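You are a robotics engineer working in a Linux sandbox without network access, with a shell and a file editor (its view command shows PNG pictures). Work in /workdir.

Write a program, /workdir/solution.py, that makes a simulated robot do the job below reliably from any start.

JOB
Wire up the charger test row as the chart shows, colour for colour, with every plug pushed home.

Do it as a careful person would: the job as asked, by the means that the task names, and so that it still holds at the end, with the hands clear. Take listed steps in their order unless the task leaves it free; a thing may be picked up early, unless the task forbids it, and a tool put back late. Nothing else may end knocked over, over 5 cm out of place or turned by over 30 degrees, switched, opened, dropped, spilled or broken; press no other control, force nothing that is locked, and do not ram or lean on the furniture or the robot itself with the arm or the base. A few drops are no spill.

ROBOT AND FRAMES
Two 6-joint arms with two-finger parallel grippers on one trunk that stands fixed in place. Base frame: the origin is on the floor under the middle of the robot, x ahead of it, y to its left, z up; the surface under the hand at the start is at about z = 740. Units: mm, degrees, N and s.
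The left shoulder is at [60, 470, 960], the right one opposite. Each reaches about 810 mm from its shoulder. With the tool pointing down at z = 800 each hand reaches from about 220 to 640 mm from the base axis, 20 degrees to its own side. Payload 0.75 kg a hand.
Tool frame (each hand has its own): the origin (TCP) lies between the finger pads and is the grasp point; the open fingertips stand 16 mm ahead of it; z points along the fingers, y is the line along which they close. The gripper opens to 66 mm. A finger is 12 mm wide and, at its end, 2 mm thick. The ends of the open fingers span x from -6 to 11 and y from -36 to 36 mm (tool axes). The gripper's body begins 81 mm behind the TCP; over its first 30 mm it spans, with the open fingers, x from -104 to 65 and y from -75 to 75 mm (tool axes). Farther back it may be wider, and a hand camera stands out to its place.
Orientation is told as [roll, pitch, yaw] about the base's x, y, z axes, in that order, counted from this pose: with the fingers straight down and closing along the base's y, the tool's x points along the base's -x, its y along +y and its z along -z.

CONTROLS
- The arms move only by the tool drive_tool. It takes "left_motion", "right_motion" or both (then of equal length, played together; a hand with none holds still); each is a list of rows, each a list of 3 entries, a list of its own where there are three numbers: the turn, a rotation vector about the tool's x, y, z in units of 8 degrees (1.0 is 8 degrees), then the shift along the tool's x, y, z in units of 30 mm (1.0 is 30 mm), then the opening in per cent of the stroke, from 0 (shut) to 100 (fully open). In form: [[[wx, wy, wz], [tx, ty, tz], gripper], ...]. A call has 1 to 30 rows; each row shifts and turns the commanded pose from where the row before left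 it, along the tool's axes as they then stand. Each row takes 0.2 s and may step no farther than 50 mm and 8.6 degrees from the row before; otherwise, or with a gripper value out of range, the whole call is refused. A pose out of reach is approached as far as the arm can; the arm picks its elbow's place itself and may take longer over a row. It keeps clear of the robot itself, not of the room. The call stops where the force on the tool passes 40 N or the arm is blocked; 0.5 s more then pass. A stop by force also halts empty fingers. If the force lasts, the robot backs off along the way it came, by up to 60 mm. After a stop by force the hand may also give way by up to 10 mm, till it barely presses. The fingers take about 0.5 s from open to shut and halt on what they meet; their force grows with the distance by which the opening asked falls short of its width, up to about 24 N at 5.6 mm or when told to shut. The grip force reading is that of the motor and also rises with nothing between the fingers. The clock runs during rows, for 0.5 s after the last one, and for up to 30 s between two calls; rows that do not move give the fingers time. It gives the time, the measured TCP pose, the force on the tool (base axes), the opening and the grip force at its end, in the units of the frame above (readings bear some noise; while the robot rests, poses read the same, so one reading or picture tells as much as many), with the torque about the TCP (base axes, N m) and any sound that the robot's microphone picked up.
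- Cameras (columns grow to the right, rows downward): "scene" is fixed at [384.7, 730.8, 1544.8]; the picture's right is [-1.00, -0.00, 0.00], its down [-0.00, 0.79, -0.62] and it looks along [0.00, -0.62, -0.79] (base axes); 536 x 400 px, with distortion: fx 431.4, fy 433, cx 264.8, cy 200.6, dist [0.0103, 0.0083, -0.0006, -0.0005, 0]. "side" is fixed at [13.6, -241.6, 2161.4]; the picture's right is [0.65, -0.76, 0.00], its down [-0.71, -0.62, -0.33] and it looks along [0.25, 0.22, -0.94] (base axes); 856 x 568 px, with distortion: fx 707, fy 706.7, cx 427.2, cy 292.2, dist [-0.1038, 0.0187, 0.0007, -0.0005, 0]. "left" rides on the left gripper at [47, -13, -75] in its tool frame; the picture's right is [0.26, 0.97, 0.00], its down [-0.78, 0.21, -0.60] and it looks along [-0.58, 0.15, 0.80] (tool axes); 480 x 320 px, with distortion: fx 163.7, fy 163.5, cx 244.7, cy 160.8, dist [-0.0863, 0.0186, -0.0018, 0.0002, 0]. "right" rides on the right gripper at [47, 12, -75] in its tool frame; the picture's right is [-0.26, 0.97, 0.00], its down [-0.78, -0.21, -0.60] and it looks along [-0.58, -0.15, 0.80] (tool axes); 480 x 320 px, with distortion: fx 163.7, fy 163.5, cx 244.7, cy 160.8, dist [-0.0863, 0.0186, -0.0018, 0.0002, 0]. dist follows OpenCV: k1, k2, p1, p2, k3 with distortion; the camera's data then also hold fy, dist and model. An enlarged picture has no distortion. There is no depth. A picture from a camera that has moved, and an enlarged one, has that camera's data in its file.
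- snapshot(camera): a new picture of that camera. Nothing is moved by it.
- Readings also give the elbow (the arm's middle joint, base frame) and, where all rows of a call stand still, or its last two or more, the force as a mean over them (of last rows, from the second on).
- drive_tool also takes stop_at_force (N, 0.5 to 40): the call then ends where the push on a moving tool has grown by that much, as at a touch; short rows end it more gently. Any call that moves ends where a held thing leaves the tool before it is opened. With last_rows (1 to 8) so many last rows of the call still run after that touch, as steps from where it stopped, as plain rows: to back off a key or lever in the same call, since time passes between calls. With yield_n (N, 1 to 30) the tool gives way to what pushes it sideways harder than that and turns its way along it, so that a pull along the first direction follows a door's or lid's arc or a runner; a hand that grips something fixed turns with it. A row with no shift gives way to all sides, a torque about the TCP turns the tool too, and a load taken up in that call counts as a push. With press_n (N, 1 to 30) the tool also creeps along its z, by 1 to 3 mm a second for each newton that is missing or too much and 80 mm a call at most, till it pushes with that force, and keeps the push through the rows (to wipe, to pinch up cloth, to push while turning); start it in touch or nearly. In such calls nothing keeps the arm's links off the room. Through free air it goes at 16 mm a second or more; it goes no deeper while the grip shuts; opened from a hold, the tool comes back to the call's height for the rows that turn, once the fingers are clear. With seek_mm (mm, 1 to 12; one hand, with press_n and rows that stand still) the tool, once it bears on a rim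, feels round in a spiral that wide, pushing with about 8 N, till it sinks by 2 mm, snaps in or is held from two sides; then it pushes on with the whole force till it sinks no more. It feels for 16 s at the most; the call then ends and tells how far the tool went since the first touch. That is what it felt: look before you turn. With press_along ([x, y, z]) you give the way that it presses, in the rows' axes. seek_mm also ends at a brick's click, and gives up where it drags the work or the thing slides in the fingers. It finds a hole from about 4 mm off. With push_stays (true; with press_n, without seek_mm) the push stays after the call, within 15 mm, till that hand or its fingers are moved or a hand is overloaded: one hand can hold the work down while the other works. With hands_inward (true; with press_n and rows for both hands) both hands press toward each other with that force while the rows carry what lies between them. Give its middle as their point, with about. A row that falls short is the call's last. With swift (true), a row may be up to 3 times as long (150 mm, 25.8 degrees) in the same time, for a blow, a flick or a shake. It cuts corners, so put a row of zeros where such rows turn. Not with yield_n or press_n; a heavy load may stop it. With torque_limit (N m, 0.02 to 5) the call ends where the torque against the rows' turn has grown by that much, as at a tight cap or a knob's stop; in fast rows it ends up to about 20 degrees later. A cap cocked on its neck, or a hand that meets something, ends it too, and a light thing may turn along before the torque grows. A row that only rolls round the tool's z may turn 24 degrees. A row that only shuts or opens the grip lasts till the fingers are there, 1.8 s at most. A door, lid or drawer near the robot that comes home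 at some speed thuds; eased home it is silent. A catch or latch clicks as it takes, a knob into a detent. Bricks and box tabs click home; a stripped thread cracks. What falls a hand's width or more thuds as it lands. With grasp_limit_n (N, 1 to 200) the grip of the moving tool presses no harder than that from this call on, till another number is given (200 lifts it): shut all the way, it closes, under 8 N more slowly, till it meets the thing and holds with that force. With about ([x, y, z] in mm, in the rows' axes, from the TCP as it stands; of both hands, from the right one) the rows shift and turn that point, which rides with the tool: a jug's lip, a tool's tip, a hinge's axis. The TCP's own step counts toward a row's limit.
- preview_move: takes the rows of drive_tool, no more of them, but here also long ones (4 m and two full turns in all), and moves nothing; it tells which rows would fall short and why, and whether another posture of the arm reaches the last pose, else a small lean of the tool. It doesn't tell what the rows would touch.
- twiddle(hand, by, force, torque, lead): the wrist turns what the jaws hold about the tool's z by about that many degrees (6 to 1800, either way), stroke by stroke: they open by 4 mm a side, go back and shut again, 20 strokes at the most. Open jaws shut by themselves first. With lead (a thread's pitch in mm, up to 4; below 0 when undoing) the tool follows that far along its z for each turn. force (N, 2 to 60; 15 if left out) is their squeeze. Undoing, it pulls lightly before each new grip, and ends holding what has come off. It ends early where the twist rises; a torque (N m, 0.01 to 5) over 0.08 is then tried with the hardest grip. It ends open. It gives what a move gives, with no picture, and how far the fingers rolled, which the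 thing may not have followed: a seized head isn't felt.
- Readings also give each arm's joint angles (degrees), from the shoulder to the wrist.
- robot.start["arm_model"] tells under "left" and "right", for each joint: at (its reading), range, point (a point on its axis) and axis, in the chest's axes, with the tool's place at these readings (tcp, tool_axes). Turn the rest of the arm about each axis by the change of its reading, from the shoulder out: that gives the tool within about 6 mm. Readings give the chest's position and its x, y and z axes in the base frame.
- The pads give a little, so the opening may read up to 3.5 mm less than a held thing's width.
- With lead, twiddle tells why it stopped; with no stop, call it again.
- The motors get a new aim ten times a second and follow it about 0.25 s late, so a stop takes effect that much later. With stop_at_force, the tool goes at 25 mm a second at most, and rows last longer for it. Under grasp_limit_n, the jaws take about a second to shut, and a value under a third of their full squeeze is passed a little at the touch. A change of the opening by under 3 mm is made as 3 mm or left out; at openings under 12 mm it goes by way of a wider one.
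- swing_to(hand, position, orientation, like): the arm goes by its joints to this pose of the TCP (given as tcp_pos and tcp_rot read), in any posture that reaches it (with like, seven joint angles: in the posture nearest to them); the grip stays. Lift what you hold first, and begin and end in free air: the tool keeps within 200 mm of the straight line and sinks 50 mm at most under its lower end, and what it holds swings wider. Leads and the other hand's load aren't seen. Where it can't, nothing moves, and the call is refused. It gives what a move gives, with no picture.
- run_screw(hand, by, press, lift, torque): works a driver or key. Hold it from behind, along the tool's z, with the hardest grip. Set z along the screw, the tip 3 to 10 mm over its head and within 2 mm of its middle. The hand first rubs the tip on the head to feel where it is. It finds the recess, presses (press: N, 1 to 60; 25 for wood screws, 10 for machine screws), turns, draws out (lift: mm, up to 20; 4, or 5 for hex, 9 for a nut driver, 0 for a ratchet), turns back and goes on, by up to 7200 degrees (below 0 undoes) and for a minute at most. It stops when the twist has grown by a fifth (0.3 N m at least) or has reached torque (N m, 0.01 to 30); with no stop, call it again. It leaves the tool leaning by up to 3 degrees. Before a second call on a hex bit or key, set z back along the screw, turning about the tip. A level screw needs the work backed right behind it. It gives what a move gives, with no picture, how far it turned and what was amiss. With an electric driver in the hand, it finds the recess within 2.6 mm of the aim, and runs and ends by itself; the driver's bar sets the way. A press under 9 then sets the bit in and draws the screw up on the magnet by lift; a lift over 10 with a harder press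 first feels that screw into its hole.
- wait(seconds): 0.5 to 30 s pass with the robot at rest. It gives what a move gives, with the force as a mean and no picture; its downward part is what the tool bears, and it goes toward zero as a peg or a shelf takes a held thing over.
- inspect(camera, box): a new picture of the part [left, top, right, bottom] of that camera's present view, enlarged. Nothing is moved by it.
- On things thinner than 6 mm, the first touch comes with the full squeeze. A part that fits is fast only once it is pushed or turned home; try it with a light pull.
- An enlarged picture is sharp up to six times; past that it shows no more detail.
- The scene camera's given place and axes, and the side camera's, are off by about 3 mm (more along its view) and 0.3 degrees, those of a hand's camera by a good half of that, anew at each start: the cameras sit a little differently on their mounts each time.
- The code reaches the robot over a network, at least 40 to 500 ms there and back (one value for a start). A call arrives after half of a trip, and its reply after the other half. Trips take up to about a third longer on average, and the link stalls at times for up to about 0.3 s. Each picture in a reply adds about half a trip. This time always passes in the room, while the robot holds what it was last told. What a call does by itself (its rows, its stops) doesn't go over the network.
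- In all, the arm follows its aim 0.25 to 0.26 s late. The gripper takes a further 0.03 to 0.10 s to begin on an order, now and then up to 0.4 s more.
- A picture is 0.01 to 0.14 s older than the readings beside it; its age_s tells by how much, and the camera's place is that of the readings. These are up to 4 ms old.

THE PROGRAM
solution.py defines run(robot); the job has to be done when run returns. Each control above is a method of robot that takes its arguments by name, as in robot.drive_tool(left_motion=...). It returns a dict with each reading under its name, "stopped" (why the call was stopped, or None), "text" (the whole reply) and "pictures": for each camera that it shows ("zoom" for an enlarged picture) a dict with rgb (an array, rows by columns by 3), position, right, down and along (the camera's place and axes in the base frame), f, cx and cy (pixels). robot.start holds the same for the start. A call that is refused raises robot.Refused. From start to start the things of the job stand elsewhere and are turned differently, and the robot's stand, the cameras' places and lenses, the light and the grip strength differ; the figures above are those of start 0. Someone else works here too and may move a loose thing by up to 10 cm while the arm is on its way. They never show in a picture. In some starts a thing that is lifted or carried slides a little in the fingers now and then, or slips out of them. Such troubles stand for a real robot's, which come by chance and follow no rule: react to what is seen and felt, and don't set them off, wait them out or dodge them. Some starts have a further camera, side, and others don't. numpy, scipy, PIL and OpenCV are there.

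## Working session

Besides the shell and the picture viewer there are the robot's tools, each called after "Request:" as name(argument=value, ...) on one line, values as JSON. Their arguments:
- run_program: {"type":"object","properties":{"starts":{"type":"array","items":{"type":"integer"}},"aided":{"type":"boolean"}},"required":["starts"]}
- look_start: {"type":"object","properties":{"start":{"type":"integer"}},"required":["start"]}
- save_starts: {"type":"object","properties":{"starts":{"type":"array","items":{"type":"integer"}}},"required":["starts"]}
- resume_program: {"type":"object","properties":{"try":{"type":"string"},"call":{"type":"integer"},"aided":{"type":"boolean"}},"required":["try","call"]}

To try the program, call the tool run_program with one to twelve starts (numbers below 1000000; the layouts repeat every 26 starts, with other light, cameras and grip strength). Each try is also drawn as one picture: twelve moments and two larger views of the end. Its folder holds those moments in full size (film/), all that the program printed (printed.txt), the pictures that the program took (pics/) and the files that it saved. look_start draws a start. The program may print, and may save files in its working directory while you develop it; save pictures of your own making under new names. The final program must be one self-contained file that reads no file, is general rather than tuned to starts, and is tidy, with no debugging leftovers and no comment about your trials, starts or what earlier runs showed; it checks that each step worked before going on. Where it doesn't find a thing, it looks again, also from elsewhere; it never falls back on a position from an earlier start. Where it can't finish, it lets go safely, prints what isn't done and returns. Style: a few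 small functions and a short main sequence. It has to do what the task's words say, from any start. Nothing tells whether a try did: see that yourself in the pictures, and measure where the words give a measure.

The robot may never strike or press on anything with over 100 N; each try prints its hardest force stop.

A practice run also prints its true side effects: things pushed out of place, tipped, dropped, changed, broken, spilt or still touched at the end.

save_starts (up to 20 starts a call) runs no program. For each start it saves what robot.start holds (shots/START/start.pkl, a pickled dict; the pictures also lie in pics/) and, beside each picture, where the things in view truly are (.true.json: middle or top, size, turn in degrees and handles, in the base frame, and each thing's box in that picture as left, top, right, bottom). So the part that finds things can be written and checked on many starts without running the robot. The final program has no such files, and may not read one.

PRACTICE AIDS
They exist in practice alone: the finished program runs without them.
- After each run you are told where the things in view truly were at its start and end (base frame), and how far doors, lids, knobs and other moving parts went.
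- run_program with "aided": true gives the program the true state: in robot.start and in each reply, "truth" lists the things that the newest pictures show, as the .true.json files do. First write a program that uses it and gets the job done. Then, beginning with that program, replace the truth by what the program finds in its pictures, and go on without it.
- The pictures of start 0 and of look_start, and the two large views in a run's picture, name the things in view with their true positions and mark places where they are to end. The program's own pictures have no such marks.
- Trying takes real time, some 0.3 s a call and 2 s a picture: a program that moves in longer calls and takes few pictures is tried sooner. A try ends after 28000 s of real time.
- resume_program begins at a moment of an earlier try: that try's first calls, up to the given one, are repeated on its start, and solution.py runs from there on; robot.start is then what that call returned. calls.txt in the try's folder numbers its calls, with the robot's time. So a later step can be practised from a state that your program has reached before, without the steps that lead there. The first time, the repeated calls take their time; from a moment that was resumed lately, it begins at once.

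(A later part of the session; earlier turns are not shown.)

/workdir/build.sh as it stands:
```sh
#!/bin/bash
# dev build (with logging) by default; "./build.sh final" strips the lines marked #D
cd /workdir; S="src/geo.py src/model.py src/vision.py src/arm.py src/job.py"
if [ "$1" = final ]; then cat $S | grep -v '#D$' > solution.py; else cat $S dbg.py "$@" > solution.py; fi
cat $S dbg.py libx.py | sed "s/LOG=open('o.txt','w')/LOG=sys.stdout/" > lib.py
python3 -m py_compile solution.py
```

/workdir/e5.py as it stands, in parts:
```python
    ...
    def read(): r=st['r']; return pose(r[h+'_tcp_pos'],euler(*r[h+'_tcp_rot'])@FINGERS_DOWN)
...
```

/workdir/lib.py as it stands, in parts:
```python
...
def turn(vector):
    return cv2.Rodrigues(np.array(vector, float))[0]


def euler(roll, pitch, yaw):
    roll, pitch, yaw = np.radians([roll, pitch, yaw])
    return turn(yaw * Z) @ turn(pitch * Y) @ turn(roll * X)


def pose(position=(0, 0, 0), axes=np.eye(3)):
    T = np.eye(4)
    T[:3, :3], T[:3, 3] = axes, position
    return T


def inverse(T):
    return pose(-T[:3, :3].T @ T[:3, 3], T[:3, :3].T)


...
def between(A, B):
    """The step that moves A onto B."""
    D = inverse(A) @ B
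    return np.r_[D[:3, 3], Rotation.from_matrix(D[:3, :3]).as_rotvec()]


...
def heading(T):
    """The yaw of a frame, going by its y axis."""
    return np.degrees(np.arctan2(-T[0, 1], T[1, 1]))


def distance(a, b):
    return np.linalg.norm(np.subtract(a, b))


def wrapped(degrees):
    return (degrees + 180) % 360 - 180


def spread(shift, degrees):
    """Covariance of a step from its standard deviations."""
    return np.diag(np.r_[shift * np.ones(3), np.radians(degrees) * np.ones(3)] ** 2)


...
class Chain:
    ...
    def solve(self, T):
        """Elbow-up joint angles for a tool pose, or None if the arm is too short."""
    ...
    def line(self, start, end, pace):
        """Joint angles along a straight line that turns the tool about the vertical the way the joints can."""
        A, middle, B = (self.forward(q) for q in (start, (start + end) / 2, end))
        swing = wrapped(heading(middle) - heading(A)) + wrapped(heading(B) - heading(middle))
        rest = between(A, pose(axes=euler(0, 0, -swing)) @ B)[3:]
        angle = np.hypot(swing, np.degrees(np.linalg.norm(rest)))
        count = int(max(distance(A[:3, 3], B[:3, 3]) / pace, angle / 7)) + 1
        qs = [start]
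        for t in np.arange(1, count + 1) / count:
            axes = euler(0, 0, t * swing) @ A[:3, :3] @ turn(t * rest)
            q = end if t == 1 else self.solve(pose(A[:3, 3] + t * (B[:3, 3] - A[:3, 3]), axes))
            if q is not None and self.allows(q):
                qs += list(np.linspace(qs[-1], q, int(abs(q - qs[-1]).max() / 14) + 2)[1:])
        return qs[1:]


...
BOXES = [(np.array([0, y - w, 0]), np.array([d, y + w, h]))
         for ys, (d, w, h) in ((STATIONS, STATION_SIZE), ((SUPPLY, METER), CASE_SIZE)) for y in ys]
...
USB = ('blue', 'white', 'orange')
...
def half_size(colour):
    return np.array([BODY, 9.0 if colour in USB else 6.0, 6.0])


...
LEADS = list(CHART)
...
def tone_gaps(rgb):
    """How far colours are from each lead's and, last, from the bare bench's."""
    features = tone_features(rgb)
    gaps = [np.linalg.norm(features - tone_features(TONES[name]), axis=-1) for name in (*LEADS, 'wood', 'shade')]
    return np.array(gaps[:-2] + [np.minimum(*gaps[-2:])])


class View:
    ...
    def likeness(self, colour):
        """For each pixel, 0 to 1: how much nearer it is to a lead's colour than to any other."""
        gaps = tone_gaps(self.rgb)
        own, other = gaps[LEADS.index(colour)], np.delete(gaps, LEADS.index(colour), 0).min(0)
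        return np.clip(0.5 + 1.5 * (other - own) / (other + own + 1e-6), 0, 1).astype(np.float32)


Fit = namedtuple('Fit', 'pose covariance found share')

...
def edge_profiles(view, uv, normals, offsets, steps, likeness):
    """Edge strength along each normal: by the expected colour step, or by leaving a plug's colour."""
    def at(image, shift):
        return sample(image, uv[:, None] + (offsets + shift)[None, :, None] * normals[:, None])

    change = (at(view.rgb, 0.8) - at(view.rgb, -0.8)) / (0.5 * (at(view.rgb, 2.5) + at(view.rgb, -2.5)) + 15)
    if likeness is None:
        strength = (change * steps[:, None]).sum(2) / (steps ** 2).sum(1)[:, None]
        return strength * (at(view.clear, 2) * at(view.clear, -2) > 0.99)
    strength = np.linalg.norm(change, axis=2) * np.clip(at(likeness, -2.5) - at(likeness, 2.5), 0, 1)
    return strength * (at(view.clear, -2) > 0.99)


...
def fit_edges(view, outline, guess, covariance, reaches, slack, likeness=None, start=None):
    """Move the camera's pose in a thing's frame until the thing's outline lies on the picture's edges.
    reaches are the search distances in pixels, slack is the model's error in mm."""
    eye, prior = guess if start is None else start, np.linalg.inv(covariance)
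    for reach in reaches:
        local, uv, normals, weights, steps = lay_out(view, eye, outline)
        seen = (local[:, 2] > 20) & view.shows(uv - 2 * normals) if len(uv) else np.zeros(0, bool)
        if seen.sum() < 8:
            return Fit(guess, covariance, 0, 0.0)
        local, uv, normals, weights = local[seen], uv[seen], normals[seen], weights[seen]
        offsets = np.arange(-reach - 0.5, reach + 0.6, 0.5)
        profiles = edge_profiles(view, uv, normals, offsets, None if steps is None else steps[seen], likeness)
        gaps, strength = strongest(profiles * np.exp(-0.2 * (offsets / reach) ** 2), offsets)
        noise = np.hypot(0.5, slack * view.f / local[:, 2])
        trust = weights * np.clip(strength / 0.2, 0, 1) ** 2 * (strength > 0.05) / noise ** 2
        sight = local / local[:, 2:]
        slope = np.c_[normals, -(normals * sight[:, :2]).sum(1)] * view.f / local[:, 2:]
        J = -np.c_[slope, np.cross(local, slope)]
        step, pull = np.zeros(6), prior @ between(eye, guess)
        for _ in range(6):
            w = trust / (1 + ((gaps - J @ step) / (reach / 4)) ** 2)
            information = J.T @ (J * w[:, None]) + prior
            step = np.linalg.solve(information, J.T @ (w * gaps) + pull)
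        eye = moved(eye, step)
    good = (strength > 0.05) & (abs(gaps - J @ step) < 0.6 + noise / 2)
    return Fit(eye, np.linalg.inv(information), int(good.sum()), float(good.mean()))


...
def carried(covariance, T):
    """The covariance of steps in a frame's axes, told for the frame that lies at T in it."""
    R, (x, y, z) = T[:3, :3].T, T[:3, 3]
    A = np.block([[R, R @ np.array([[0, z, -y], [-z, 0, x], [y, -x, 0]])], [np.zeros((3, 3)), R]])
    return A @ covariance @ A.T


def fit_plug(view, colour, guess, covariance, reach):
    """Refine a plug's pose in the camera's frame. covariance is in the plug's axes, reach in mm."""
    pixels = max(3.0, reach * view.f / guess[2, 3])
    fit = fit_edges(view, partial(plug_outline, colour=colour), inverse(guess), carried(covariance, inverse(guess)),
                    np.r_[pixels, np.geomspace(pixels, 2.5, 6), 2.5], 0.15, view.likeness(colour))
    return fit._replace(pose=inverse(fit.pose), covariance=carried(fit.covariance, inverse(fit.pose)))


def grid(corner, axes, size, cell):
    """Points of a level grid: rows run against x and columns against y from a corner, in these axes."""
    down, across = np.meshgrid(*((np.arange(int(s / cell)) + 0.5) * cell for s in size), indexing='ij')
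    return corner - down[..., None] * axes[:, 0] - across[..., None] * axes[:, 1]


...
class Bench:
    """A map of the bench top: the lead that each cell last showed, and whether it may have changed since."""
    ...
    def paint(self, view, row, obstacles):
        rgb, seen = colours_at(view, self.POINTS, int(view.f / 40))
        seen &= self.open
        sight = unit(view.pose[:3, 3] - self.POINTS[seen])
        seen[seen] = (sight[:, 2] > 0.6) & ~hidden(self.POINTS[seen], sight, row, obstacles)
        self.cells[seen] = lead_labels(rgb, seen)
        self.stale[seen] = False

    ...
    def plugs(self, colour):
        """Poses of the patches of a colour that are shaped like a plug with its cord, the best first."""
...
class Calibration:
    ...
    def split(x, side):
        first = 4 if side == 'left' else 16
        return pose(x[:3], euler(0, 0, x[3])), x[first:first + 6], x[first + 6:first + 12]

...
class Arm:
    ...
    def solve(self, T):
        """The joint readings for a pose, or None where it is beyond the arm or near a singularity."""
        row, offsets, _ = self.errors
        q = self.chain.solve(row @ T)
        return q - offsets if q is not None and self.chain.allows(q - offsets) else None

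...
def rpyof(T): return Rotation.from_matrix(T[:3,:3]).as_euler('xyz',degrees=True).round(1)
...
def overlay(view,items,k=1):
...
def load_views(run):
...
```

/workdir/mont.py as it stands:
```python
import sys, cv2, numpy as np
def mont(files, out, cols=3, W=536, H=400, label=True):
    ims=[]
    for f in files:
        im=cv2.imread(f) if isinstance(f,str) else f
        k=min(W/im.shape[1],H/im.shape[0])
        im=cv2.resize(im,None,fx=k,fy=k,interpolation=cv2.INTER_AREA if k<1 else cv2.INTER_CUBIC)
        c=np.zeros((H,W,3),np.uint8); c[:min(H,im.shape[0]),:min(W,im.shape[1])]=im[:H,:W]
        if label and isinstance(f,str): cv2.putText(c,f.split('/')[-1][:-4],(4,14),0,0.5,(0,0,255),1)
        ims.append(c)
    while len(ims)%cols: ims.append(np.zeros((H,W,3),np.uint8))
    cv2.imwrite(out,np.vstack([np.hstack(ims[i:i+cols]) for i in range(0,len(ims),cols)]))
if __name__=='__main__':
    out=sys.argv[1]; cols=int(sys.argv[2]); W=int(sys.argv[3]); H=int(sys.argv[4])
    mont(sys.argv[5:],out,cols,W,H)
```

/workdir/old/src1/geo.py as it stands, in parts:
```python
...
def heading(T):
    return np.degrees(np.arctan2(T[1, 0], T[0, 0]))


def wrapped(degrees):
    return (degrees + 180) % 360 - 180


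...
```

```bash
cd /workdir && python3 mont.py /tmp/m.png 3 480 320 runs/016_start1/d13[345678]* runs/016_start1/d140* runs/016_start1/d14[12]*
```

```text
(no output)
```

View /tmp/m.png

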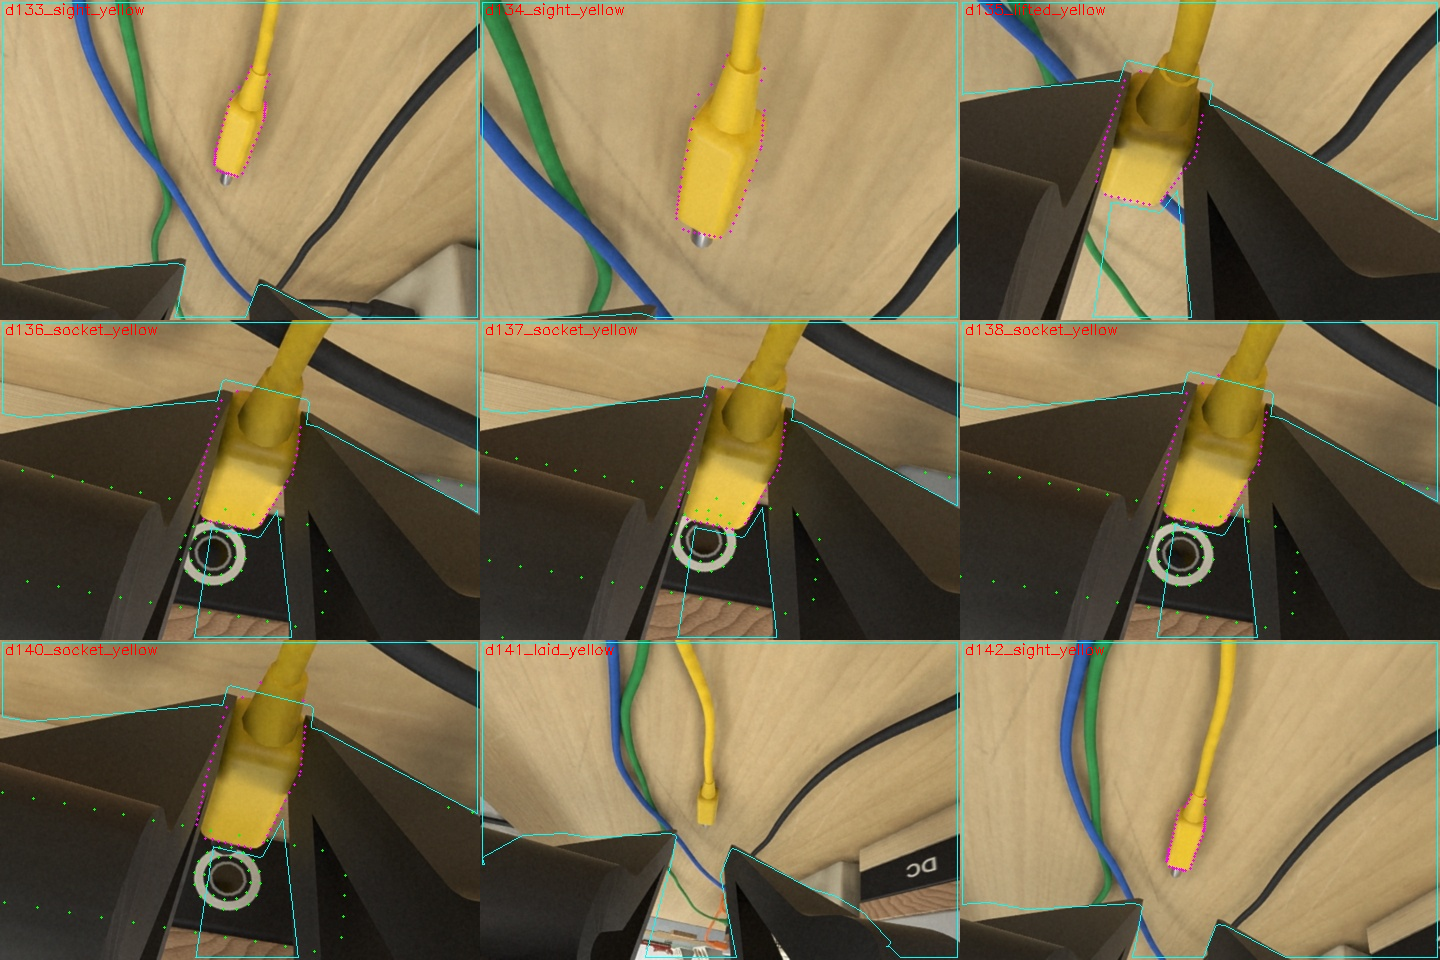

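```bash
cd /workdir && for s in 0 1 2; do awk '/^JOB/{job=$2" "$4} /insert cost/{printf "\n%s roll %s:", job, $5} /^  entered/{gsub(/\[/,""); printf " %.1f",$2} /^HOME/{printf " H"}' runs/016_start$s/o.txt; done | cut -c1-100; echo; grep -h '^  sight' runs/016_start*/o.txt | awk '{gsub(/[][]/," "); printf "%s:%d/%d/%.0f ", substr($2,1,2),$6,$7,$5}' | fold -w 220
```

```text
red 346.0, roll 0: 4.5 H
red 219.5, roll 0: 5.0 H
black 99.5, roll 0: 4.7 H
black -99.5, roll 0: 5.2 H
orange -346.0, roll 0: 5.4 H
orange -219.5, roll 0: 3.1 H
green -292.0, roll -12: 5.3 H
green 139.5, roll 0: 5.5 H
yellow 179.5, roll 0: 4.4 H
yellow 27.0, roll -12: 5.4 5.2 5.3 3.5 4.6
yellow 27.0, roll -12: 5.3 H
blue -139.5, roll 0: 5.0 5.1 H
blue 292.0, roll 0: 5.8 H
red 219.5, roll 0: 4.0 H
red 346.0, roll 12: 5.3 H
black -99.5, roll 0: 5.0 H
black 99.5, roll 0: 5.1 H
orange -219.5, roll 0: 4.2 H
orange -346.0, roll 0: 4.4 H
green -292.0, roll -12: 5.3 H
green 139.5, roll 0: 5.1 H
yellow 27.0, roll 12: 4.0 4.8 4.7 4.6 3.3
white -27.0, roll 0: 2.0 2.7 3.4 3.0 3.3
white -27.0, roll 0: 2.2 2.5 2.7 4.2 4.8
blue 292.0, roll 0: 4.5 H
blue -139.5, roll 0: 4.8 3.9 3.1
blue -139.5, roll 0: 3.8 4.2 H
yellow 179.5, roll 0: 5.5 H
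yellow 27.0, roll 0: -0.8 -2.3 -0.2 -1.0 -1.4
yellow 27.0, roll 0: 3.0 3.2 H
white -179.5, roll 0: 4.2 H
white -27.0, roll 0: 0.7 1.3 1.3 1.7 2.0
white -27.0, roll 0: 1.9
red 346.0, roll 12: 3.9 H
red 219.5, roll 0: 2.4 2.8 3.8 H
green 139.5, roll 0: 3.2 H
green -292.0, roll 0: 4.4 H
black 99.5, roll 0: 4.3 H
black -99.5, roll 0: 5.5 H
yellow 179.5, roll 0: 2.4 2.5 3.9 H
yellow 27.0, roll 0: 4.0 H
white -27.0, roll 0: 3.8 3.3 3.0 2.8 3.1
blue 292.0, roll 0: 3.6 H
blue -139.5, roll 0: 5.0 H
white -179.5, roll 0: 1.4 1.4 2.3 1.3 2.0
white -179.5, roll 0: 5.0 3.7 H
white -27.0, roll 0: 2.0 3.3 1.8 2.9 2.6
white -27.0, roll 0: 3.4 3.4 3.5 3.0 2.8
white -27.0, roll 0: 2.9 3.5 H
orange -219.5, roll 0: -1.6 0.1 0.2 0.4 0.7

re:1/0/4 re:3/0/5 re:0/0/6 re:0/1/4 re:1/0/5 or:-3/3/4 or:0/3/5 bl:2/1/4 bl:3/0/5 bl:6/7/9 bl:3/0/4 bl:4/0/4 bl:-4/1/4 bl:-5/0/4 or:0/0/5 or:0/0/6 or:-1/3/5 or:0/0/5 gr:-1/0/4 gr:-4/0/6 gr:2/0/4 gr:4/0/5 ye:0/1/6 ye:1/0/
6 ye:0/0/6 ye:0/3/4 ye:1/4/5 ye:-1/3/5 ye:1/0/4 ye:0/2/4 ye:0/0/4 wh:1/1/6 wh:0/1/7 wh:-1/-7/12 wh:-20/0/10 wh:-3/-7/12 wh:-26/0/10 bl:0/2/4 bl:0/0/5 bl:0/0/6 bl:-1/0/5 bl:0/0/6 wh:6/0/7 wh:1/0/8 wh:16/8/9 wh:16/6/9 wh:2
0/7/10 wh:21/5/9 wh:20/6/9 wh:21/5/9 wh:0/0/6 wh:20/6/9 wh:20/4/9 wh:18/6/9 wh:19/5/9 wh:18/7/9 wh:18/5/9 wh:18/6/9 wh:18/5/9 wh:18/7/9 wh:18/5/9 wh:17/7/9 wh:17/5/9 wh:17/7/9 wh:17/5/9 wh:17/7/10 wh:17/6/9 or:1/0/5 or:0
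/0/5 re:0/1/5 re:2/0/6 re:0/0/6 re:1/0/4 re:3/0/5 bl:0/0/4 bl:-4/0/5 bl:2/1/5 bl:3/1/5 or:0/1/4 or:0/1/5 or:3/1/5 or:2/0/6 gr:-4/1/5 gr:-5/0/5 gr:3/0/5 gr:2/0/5 ye:0/2/5 ye:-3/0/5 ye:0/2/4 ye:-3/0/5 ye:20/3/11 ye:1/-1/9 
wh:7/-6/9 wh:0/1/6 wh:0/5/6 wh:0/4/6 bl:0/0/4 bl:0/0/5 bl:0/1/5 bl:0/0/5 bl:-1/4/5 bl:-1/4/6 bl:-1/2/4 bl:-1/2/5 bl:-1/0/4 bl:-1/0/5 ye:-4/0/7 ye:16/-1/11 ye:10/-3/13 ye:-1/5/8 ye:6/0/6 ye:0/0/6 ye:-17/-5/10 ye:-11/-4/13
 ye:-3/-1/10 ye:-1/0/11 ye:-1/0/4 ye:1/0/4 wh:-1/0/6 wh:-1/1/6 wh:-1/8/7 wh:0/7/8 wh:0/17/10 wh:0/17/10 wh:0/21/11 wh:0/20/10 wh:0/5/8 wh:0/22/11 wh:2/29/15 wh:-2/24/14 wh:-2/7/8 wh:0/28/12 wh:-1/4/6 wh:0/28/12 wh:1/26/1
2 wh:0/26/12 wh:0/0/6 wh:15/20/13 wh:12/11/12 re:0/0/4 re:1/1/5 re:2/0/4 re:4/0/5 re:0/0/6 re:0/-1/7 re:1/0/6 re:0/0/4 re:2/1/5 gr:0/-1/4 gr:0/0/5 gr:-2/0/4 gr:-4/0/5 bl:0/0/4 bl:5/0/5 bl:1/2/4 bl:-6/0/5 ye:0/5/3 ye:-2/0
/3 or:0/1/3 or:0/0/4 or:0/0/6 ye:-1/3/5 ye:2/0/5 or:0/12/16 or:-2/6/15 or:0/0/6 ye:0/0/6 ye:0/1/6 ye:1/0/6 ye:1/0/4 ye:2/-1/5 wh:0/1/6 wh:0/0/6 or:-1/6/8 or:6/-3/9 bl:0/0/4 bl:0/0/5 bl:-1/0/3 bl:0/1/3 bl:0/0/4 wh:-1/0/6 
wh:0/0/7 wh:-23/3/9 wh:-24/3/9 wh:-5/3/7 wh:-2/0/7 wh:-6/3/7 wh:-6/2/7 wh:0/10/6 wh:0/8/6 wh:2/-6/8 wh:0/0/10 wh:0/2/5 wh:0/2/5 wh:0/1/5 wh:0/3/6 or:0/-1/6 or:-11/1/5 or:-11/1/6 or:-1/0/7 or:-3/14/16 or:-23/5/10 or:-1/0/
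7 or:0/13/16 or:-23/5/10 or:6/0/6 or:-4/14/16 or:-23/5/10 or:5/0/7 or:1/0/6 or:1/0/6 or:6/-1/8 or:0/6/5 or:0/3/4 or:1/1/6 or:2/2/6 or:-3/10/14 or:-2/2/14 or:9/0/9 or:6/0/10 or:5/-1/6 or:0/-1/10 or:-36/2/10 or:5/-2/10 or:
-35/2/10 or:7/-1/11 or:0/0/6 or:-5/11/17 or:-24/6/14 or:-2/16/19 or:-22/11/17 or:12/-9/12 or:-4/2/14 or:-24/-2/9 or:3/-4/11 
```

```bash
cd /workdir && f=runs/016_start2/o.txt; grep -A4 -E 'JOB orange \(0.0, -346' $f | grep -v '^    [lg] '| cut -c1-150 | head -60; grep -A12 'tug orange' $f | grep -E 'tug|lowered|opening' | cut -c1-120
```

```text
JOB orange (0.0, -346.0, 68.0) [ -36.8 -374.8    6. ] [  0.   0. -90.] try 0 t 841.7
  sight orange [ -36.8 -374.8    6. ] [  0.  -0. -90.] 0 0.0 moved [-0. -0.  0.]
    [d070]
JOB yellow (0.0, 179.5, 33.9) [-185.2  -51.8    6. ] [ 0.  0. 20.] try 1 t 845.7
  sight yellow [-182.1  -51.3    4.8] [-1.1  3.7 17.9] 47 0.92 moved [-0.39  0.42 -1.16]
--
JOB orange (0.0, -346.0, 68.0) [ -22.8 -281.8    6. ] [  0.   0. -80.] try 0 t 3065.4
  look [ -22.75 -281.75    6.  ] right
    [d167]
  sight orange [ -24.4 -280.7    6.1] [  0.1  -1.5 -90.8] 18 0.29 moved [-0.13 -0.42  0.14]
    [d168]
--
JOB orange (0.0, -346.0, 68.0) [ -24.2 -280.2    6. ] [  0.   0. -90.] try 0 t 3103.7
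  look [ -24.25 -280.25    6.  ] right
    [d173]
  sight orange [ -20.4 -279.6    6.6] [ -1.3   0.4 -89.6] 5 0.08 moved [2.88 3.13 0.55]
    [d174]
JOB orange (0.0, -346.0, 68.0) False try 0 t 3107.7
  look [-75.75 185.25   6.  ] left
    [d175]
  look [-197.25  -69.75    6.  ] right
    [d176]
--
JOB orange (0.0, -346.0, 68.0) [ -23.2 -282.8    6. ] [  0.   0. -90.] try 0 t 3158.4
  look [ -23.25 -282.75    6.  ] right
    [d181]
  sight orange [ -21.6 -277.8    6.8] [ -1.8  -0.3 -74.7] 7 0.11 moved [1.63 4.9  0.78]
    [d182]
--
JOB orange (0.0, -346.0, 68.0) False try 0 t 3185.1
  look [ -63.75 -120.75    6.  ] right
    [d185]
JOB orange (0.0, -346.0, 68.0) [ -19.8 -269.2    6. ] [  0.   0. -80.] try 0 t 3189.0
  look [ -19.75 -269.25    6.  ] right
    [d186]
  sight orange [ -24.2 -260.7    6.3] [  6.8  -0.2 -86.7] 23 0.37 moved [-0.92 -5.9   0.3 ]
    [d187]
JOB orange (0.0, -346.0, 68.0) False try 0 t 3192.1
  look [-95.25 189.75   6.  ] left
    [d188]
  look [-158.25  -71.25    6.  ] right
    [d189]
--
JOB orange (0.0, -346.0, 68.0) [ -23.2 -254.8    6. ] [  0.   0. -80.] try 0 t 3242.7
  look [ -23.25 -254.75    6.  ] right
    [d194]
  sight orange [ -10.9 -237.     7.2] [  5.7   0.5 -83.1] 54 0.87 moved [ 1.86 -2.25  1.21]
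    [d195]
--
JOB orange (0.0, -346.0, 68.0) [ -14.2 -216.2    6. ] [  0.   0. -80.] try 1 t 3280.5
  look [ -14.25 -216.25    6.  ] right
    [d197]
  sight orange [ -12.1 -215.2    6.2] [  1.2   0.7 -74.8] 57 0.92 moved [0.6  0.58 0.19]
    [d198]
--
JOB orange (0.0, -346.0, 68.0) [ -12.8 -215.8    6. ] [  0.   0. -80.] try 2 t 3309.2
  look [ -12.75 -215.75    6.  ] right
    [d199]
  sight orange [ -12.2 -215.     5.9] [  1.5   0.5 -74.5] 58 0.94 moved [ 0.55  0.78 -0.08]
    [d200]
  tug orange [-147.8 -104.2    2.2] [ 0.  0. 24.] right 0.26709372712298546
  lowered [0.56 0.71 1.07] [-0.01 -1.36  0.22]
  opening 1.1
  tug orange [-147.8 -141.8    2.2] [ 0.  0. 24.] right 0.3093074902771996
  lowered [-0.61  0.9   1.  ] [ 2.02 -3.59 -3.72]
  opening 0.3
  tug orange [-134.2 -134.2    2.2] [ 0.  0. 30.] right 0.105
  lowered [0.46 0.39 0.9 ] [-1.25 -1.29 -2.61]
  opening 1.4
  tug orange [-153.8 -116.2    2.2] [ 0.  0. 54.] right 0.1598528137423857
  lowered [0.21 0.59 0.63] [ 0.37 -0.85  0.03]
  opening 0.0
  tug orange [-153.8 -113.2    2.2] [ 0.  0. 54.] right 0.135
  lowered [-0.05  0.29  0.54] [-0.65 -2.05 -1.69]
  opening 0.0
  tug orange [-153.8 -110.2    2.2] [ 0.  0. 54.] right 0.135
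  lowered [0.21 0.58 0.53] [-0.52 -2.21 -2.46]
  opening 0.2
```

```bash
cd /workdir && python3 mont.py /tmp/m.png 3 480 320 runs/016_start2/d070* runs/016_start2/d16[78]* runs/016_start2/d174* runs/016_start2/d187* runs/016_start2/d19[568]* runs/016_start2/d200*; ls runs/016_start2 | grep map
```

```text
d024_map.png
d263_map.png
```

View /tmp/m.png

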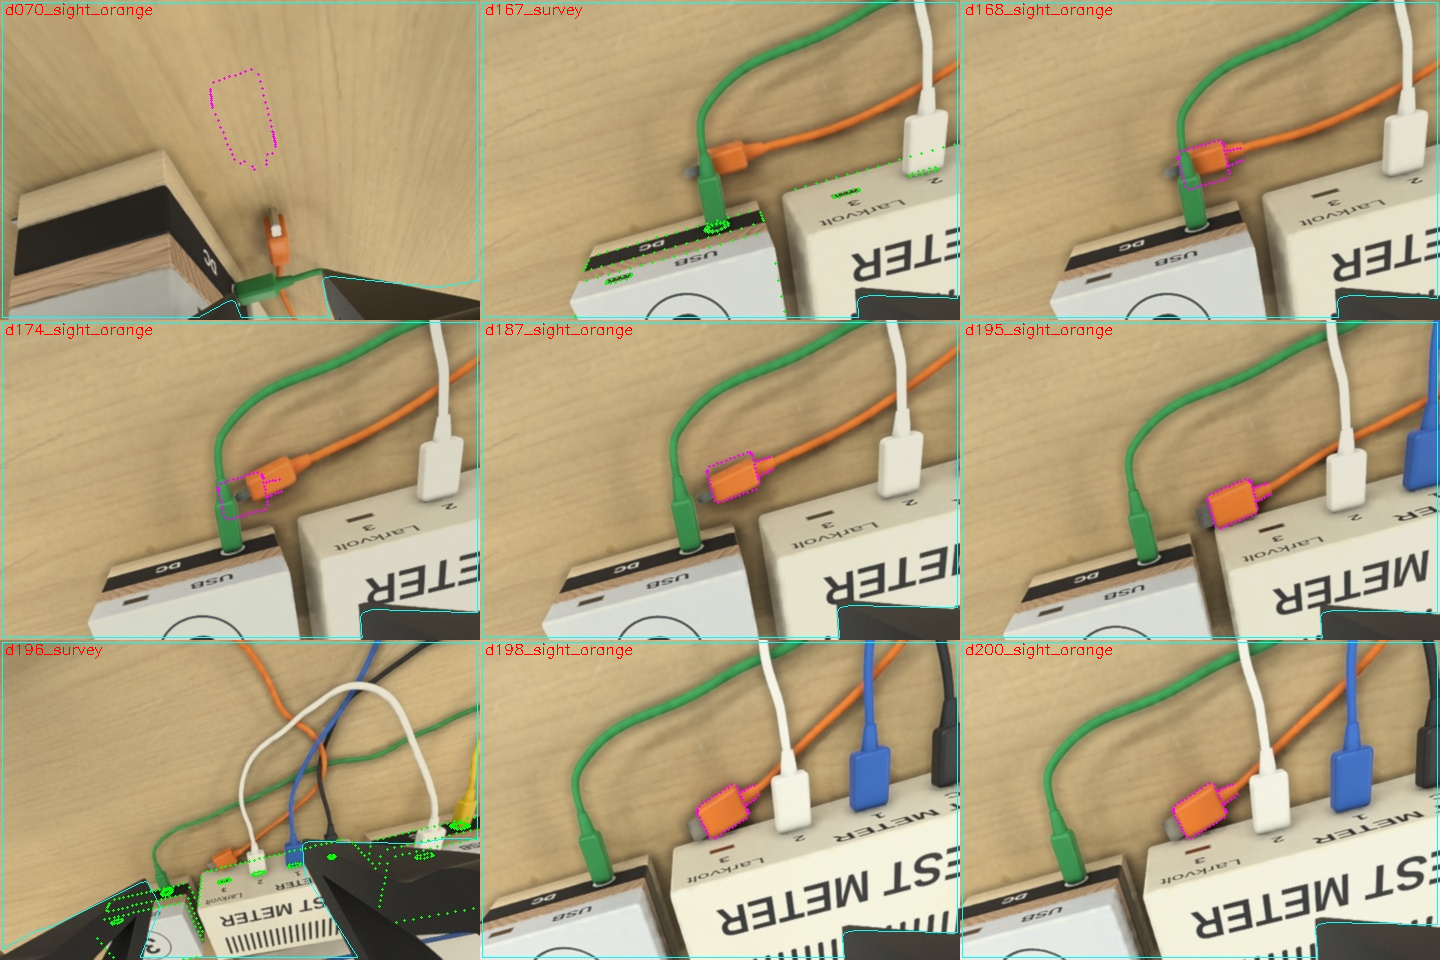

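```bash
cd /workdir && python3 - <<'E'
import cv2,glob
im=cv2.imread(glob.glob('runs/016_start2/d070*')[0])[190:280,215:350]
cv2.imwrite('/tmp/a.png',cv2.resize(im,(480,320),interpolation=cv2.INTER_CUBIC))
E
ls runs/016_start1 | grep white | tr '\n' ' '; python3 mont.py /tmp/m.png 3 480 320 /tmp/a.png $(ls runs/016_start1/*socket_white* | sed -n '1p;4p;11p;12p;14p') $(ls runs/016_start1/*sight_white* | sed -n '1p;9p;14p')
```

```text
d071_sight_white.jpg d072_sight_white.jpg d073_lifted_white.jpg d074_socket_white.jpg d075_socket_white.jpg d076_socket_white.jpg d077_socket_white.jpg d078_socket_white.jpg d079_laid_white.jpg d080_sight_white.jpg d081_sight_white.jpg d082_lifted_white.jpg d083_socket_white.jpg d084_socket_white.jpg d085_socket_white.jpg d086_socket_white.jpg d087_socket_white.jpg d088_laid_white.jpg d147_sight_white.jpg d149_sight_white.jpg d150_lifted_white.jpg d151_laid_white.jpg d152_sight_white.jpg d153_sight_white.jpg d154_lifted_white.jpg d155_socket_white.jpg d158_sight_white.jpg d160_sight_white.jpg d161_lifted_white.jpg d162_laid_white.jpg d163_sight_white.jpg d164_sight_white.jpg d165_lifted_white.jpg d166_socket_white.jpg d167_socket_white.jpg d168_socket_white.jpg d169_socket_white.jpg d170_socket_white.jpg d171_laid_white.jpg d172_sight_white.jpg d173_sight_white.jpg d174_lifted_white.jpg d175_laid_white.jpg d176_sight_white.jpg d177_sight_white.jpg d178_lifted_white.jpg d179_laid_white.jpg d180_sight_white.jpg d181_sight_white.jpg d182_lifted_white.jpg d183_laid_white.jpg d184_sight_white.jpg d185_sight_white.jpg d186_lifted_white.jpg d187_laid_white.jpg d188_sight_white.jpg d189_sight_white.jpg d190_lifted_white.jpg d191_laid_white.jpg d192_sight_white.jpg d217_sight_white.jpg d218_sight_white.jpg d219_lifted_white.jpg d220_socket_white.jpg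 d221_badheld_white.jpg d222_laid_white.jpg 
```

View /tmp/m.png

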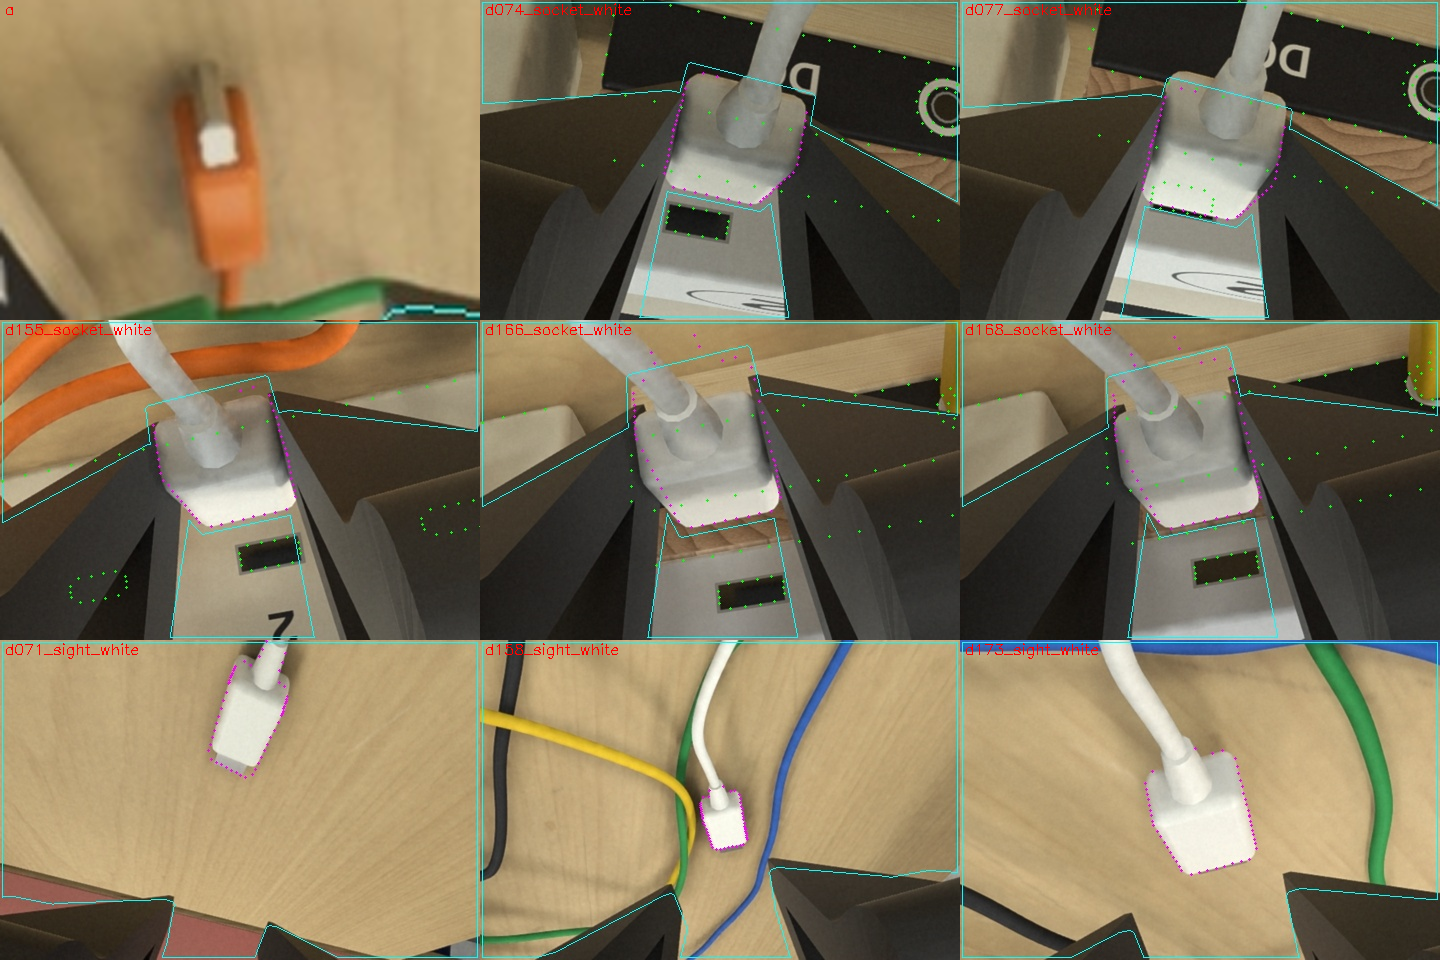

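```bash
cd /workdir && cat libx.py; cat t3.py; ls runs/016_start0/pics | head -5; ls runs/016_start0/pics | wc -l; head -3 runs/016_start0/calls.txt | cut -c1-200
```

```text
def undist(p):
    K=np.array([[p['f'],0,p['cx']],[0,p.get('fy',p['f']),p['cy']],[0,0,1]]); K2=K.copy(); K2[1,1]=p['f']
    q=dict(p); q['rgb']=cv2.undistort(p['rgb'],K,np.array(p['dist'],float),None,K2); return q
import json
def true_row(s):
    r=pickle.load(open('/workdir/rows.pkl','rb'))[s]; return pose(np.mean([k[1] for k in r],0),euler(0,0,np.mean([k[2] for k in r])))
def true_plugs(s):
    seen={}
    for c in ('side','scene','left','right'):
        T=json.load(open(f'/workdir/shots/{s}/pics/000_{c}.true.json')); T=T['things'] if isinstance(T,dict) else T
        for t in T:
            if t['name'].endswith('plug'): seen[(t['name'],tuple(t['centre']))]=t
    return list(seen.values())
def load_views(run):
    R=pickle.load(open(f'{run}/rec.pkl','rb')); out=[]
    import glob
    names=sorted(glob.glob(run+'/pics/*_zoom.png'),key=lambda f:int(f.split('/')[-1].split('_')[0]))
    calls=[int(l.split()[0]) for l in open(run+'/calls.txt') if l.strip().endswith('inspect')]
    for v in R['views']:
        f=names[calls.index(v['n'])]
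        p=json.load(open(f[:-3]+'json')); p['rgb']=cv2.imread(f)[:,:,::-1]
        V=View(p,v['gains'],False); V.pose=v['pose']; V.rec=v
        for part in fingers(v['opening']): V.hide(apply(inverse(v['camera']),part),V.f/160)
        out.append(V)
    return out
from lib import *
import glob
ims=[]
for run in sorted(glob.glob(sys.argv[1])):
    Vs=[V for V in load_views(run) if V.rec['tag'][0]=='survey']; b=Bench(Vs[0].rec['row']); t=time.time()
    for V in Vs[:int(sys.argv[2])]: b.paint(V,V.rec['row'],BOXES)
    t1=time.time(); out=[]
    for c in LEADS: b.plugs(c); out.append(f'{c[:3]}{b.scores[:5]}')
    print(run[-7:],' '.join(out),round(t1-t,1),round(time.time()-t1,1))
    ims.append(mapimage(b))
ims+=[ims[0]*0]*(len(ims)%2)
cv2.imwrite('/tmp/m.png',np.vstack([np.hstack(ims[i:i+2]) for i in range(0,len(ims),2)]))
000_left.json
000_left.png
000_right.json
000_right.png
000_scene.json
358
1 0.1 s inspect
2 3.5 s drive_tool
3 6.5 s drive_tool
```

```bash
cd /workdir && cp -r src old/src3 && python3 - <<'E'
import re
s=open('src/vision.py').read()
s=s.replace("""        gaps = tone_gaps(self.rgb)
        own, other = gaps[LEADS.index(colour)], np.delete(gaps, LEADS.index(colour), 0).min(0)
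        return np.clip(0.5 + 1.5 * (other - own) / (other + own + 1e-6), 0, 1).astype(np.float32)
""","""        gaps = tone_gaps(self.rgb)
        own, other = gaps[LEADS.index(colour)], np.delete(gaps, LEADS.index(colour), 0).min(0)
        return np.clip(0.5 + 1.5 * (other - own) / (other + own + 1e-6), 0, 1).astype(np.float32)
""")
s=s.replace("Fit = namedtuple('Fit', 'pose covariance found share')","Fit = namedtuple('Fit', 'pose covariance found share merit')")
s=s.replace("np.clip(at(likeness, -2.5) - at(likeness, 2.5), 0, 1)","np.clip(at(likeness, -2.5) - 0.8 * at(likeness, 2.5), 0, 1)")
s=s.replace("return Fit(guess, covariance, 0, 0.0)","return Fit(guess, covariance, 0, 0.0, -np.inf)")
s=s.replace("""    return Fit(eye, np.linalg.inv(information), int(good.sum()), float(good.mean()))
""","""    support = np.clip(strength / 0.15, 0, 1) / (1 + ((gaps - J @ step) / (0.5 + noise / 2)) ** 2)
    return Fit(eye, np.linalg.inv(information), int(good.sum()), float(good.mean()), float((support - 0.3).sum()))
""")
a=s.index('def fit_plug'); b=s.index('def grid')
s=s[:a]+'''def fit_plug(view, colour, guesses, covariance, reach):
    """The best pose of a plug in the camera's frame, refined from guesses that each come with a handicap.
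    covariance is in the plug's axes, reach in mm."""
    likeness, fits = view.likeness(colour), []
    for guess, handicap in guesses:
        pixels = max(3.0, reach * view.f / guess[2, 3])
        fit = fit_edges(view, partial(plug_outline, colour=colour), inverse(guess), carried(covariance, inverse(guess)),
                        np.r_[pixels, np.geomspace(pixels, 2.5, 6), 2.5], 0.15, likeness)
        step = between(guess, inverse(fit.pose))
        strayed = step @ np.linalg.solve(covariance, step) / 4
        fits.append(fit._replace(pose=inverse(fit.pose), merit=fit.merit - handicap - strayed))
    return max(fits, key=lambda fit: fit.merit)


def underside(plug, colour):
    """The height of the lowest point of a plug's body."""
    return plug[2, 3] - abs(plug[2, :3]) @ (half_size(colour) - 2) - 2


def resting_poses(plug, colour, eye):
    """The ways in which a plug may lie, rolled by its cord or propped up, that show at one place from an eye."""
    sight = (eye - plug[:3, 3]) / (eye - plug[:3, 3])[2]
    rolls = (0, 22, -22, 55, -55, 90) if colour in USB else (0, 18, -18, 45)
    for roll, (pitch, lift, back) in product(rolls, ((0, 0, 0), (0, 0, 6), (18, 1, 0), (-12, 3, 0), (5, 7, 0))):
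        T = pose(plug[:3, 3] - back * plug[:3, 0], euler(roll, pitch, heading(plug)))
        yield pose((lift - underside(T, colour)) * sight) @ T, min(abs(roll), 30) / 15 + abs(pitch) / 12 + lift / 4


'''+s[b:]
open('src/vision.py','w').write(s)
s=open('src/geo.py').read()
s=s.replace('''    """The yaw of a frame, going by its y axis."""
    return np.degrees(np.arctan2(-T[0, 1], T[1, 1]))
''','''    return np.degrees(np.arctan2(T[1, 0], T[0, 0]))


def rolled(T):
    return np.degrees(np.arctan2(T[2, 1], T[2, 2]))
''')
s=s.replace("swing = wrapped(heading(middle) - heading(A)) + wrapped(heading(B) - heading(middle))","swing = np.diff(np.unwrap([np.arctan2(T[1, 1], T[0, 1]) for T in (A, middle, B)])).sum()")
s=s.replace("rest = between(A, pose(axes=euler(0, 0, -swing)) @ B)[3:]","rest = between(A, pose(axes=turn(-swing * Z)) @ B)[3:]")
s=s.replace("angle = np.hypot(swing, np.degrees(np.linalg.norm(rest)))","angle = np.degrees(np.hypot(swing, np.linalg.norm(rest)))")
s=s.replace("axes = euler(0, 0, t * swing) @ A[:3, :3] @ turn(t * rest)","axes = turn(t * swing * Z) @ A[:3, :3] @ turn(t * rest)")
open('src/geo.py','w').write(s)
E
./build.sh; cat > t5.py <<'E'
from lib import *
import glob
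ims=[]
for run in sorted(glob.glob(sys.argv[1])):
    Vs=load_views(run); cols=[l.split()[1] for l in open(run+'/o.txt') if l.startswith('JOB') and 'False' not in l]
    for V in Vs:
        if V.rec['tag'][0]!='close' or V.rec['tag'][1][2,3]<5: continue
        tgt=V.rec['tag'][1]; b=Bench(V.rec['row']); b.paint(V,V.rec['row'],BOXES)
        near=sorted([(distance(p[:3,3],tgt[:3,3]),i,c,p) for i,c in enumerate(LEADS) for p in b.plugs(c)],key=lambda a:a[0])
        if not near or near[0][0]>25: continue
        _,_,c,p=near[0]; t=time.time()
        old=fit_plug(V,c,[(inverse(V.pose)@p,0)],spread([5,5,2],[5,5,10]),5)
        fit=fit_plug(V,c,[(inverse(V.pose)@T,h) for T,h in resting_poses(p,c,V.pose[:3,3])],spread([4,4,2],[9,7,9]),4)
        seen=V.pose@fit.pose; r=rpyof(seen)
        txt=f'{c[:3]} r{r[0]:.0f} p{r[1]:.0f} u{underside(seen,c):.1f} {fit.found} {fit.share:.2f} m{fit.merit:.0f}/{old.merit:.0f}'
        if abs(r[:2]).max()>9 or fit.share<0.8 or abs(underside(seen,c)+1)>3:
            im=overlay(V,[(inverse(fit.pose),partial(plug_outline,colour=c),(255,0,255))],2); u=np.clip((V.pixels(fit.pose[:3,3])*2).astype(int),(110,110),(850,530))
            im=im[u[1]-110:u[1]+110,u[0]-110:u[0]+110].copy(); cv2.putText(im,txt,(2,12),0,0.4,(0,0,255),1); ims.append(im)
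        else: print(txt,end=' | ')
print(time.time()-t,len(ims))
ims+=[ims[0]*0]*(-len(ims)%7)
cv2.imwrite('/tmp/m.png',np.vstack([np.hstack(ims[i:i+7]) for i in range(0,len(ims),7)]))
E
time python3 t5.py 'runs/016*'
```

```text
red r1 p1 u-2.3 53 1.00 m32/32 | red r0 p1 u-1.8 51 1.00 m32/32 | ora r-4 p6 u-2.7 53 1.00 m32/32 | bla r2 p2 u-2.4 52 1.00 m32/32 | bla r3 p2 u-2.7 50 0.94 m31/31 | bla r-5 p3 u-2.4 48 0.94 m28/27 | ora r0 p-0 u-1.1 52 0.98 m31/31 | ora r-1 p4 u-2.0 54 1.00 m32/32 | gre r-2 p-0 u-1.8 51 1.00 m31/31 | gre r2 p0 u-1.9 50 0.98 m30/30 | yel r0 p2 u-0.4 49 0.96 m32/32 | yel r-0 p5 u-2.2 51 1.00 m32/32 | yel r-1 p3 u-1.9 48 0.94 m29/29 | yel r-0 p3 u-2.0 49 0.98 m31/31 | whi r1 p3 u-0.2 48 0.89 m30/30 | blu r-0 p3 u-2.6 54 1.00 m33/33 | blu r-1 p1 u-1.0 54 1.00 m34/34 | whi r7 p0 u0.0 45 0.82 m26/25 | ora r-3 p0 u-0.4 55 0.98 m35/34 | red r0 p2 u-1.2 51 1.00 m32/32 | red r2 p-0 u-2.3 47 0.90 m29/29 | bla r-0 p1 u-2.3 51 1.00 m32/32 | bla r1 p2 u-2.1 46 0.96 m30/30 | ora r-0 p2 u-2.5 53 0.98 m33/33 | ora r-4 p-2 u-1.7 34 0.85 m21/21 | gre r-5 p2 u-1.8 48 0.94 m29/29 | gre r4 p1 u-1.6 47 0.92 m28/27 | yel r1 p2 u-1.8 45 0.88 m26/24 | yel r0 p3 u-1.6 48 0.94 m27/26 | whi r1 p2 u-1.2 48 0.94 m28/9 | whi r0 p6 u-1.0 50 1.00 m31/31 | blu r1 p0 u-1.7 55 1.00 m35/35 | blu r1 p2 u-1.5 47 0.87 m29/29 | blu r-2 p5 u-1.9 54 1.00 m35/35 | blu r-1 p3 u-2.4 54 1.00 m34/34 | blu r-2 p-1 u-2.7 54 1.00 m34/34 | yel r8 p4 u-1.2 47 0.94 m28/24 | yel r-1 p1 u-2.2 47 0.94 m29/29 | whi r-1 p1 u-0.8 56 1.00 m37/37 | red r-0 p-1 u-2.7 53 0.98 m33/33 | red r2 p0 u-2.4 51 1.00 m31/31 | red r0 p-1 u0.4 53 1.00 m34/34 | red r0 p1 u-2.1 46 0.87 m25/25 | gre r0 p-1 u-2.8 52 1.00 m32/32 | gre r-2 p0 u-2.2 51 1.00 m31/31 | bla r0 p0 u-2.2 51 1.00 m32/32 | bla r2 p3 u-2.9 50 0.98 m31/31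 | yel r-0 p8 u-3.0 52 0.98 m32/31 | ora r-1 p1 u-3.6 54 0.96 m33/33 | yel r-1 p5 u-1.7 48 0.94 m30/28 | yel r1 p2 u-0.3 51 1.00 m30/30 | yel r1 p1 u-2.2 49 0.96 m29/28 | whi r2 p4 u0.2 50 0.98 m23/11 | blu r0 p0 u-2.2 54 0.98 m34/34 | blu r-1 p-0 u-3.5 55 1.00 m32/32 | blu r0 p2 u-3.0 54 1.00 m34/34 | whi r-1 p0 u0.2 52 0.96 m33/33 | whi r-6 p4 u-0.2 48 0.89 m27/26 | whi r-6 p3 u-0.5 54 1.00 m30/30 | whi r2 p2 u-1.5 48 0.89 m29/29 | whi r0 p2 u-1.7 48 0.89 m30/30 | 0.6845860481262207 45
real	1m30.002s
user	1m22.933s
sys	0m2.455s
```

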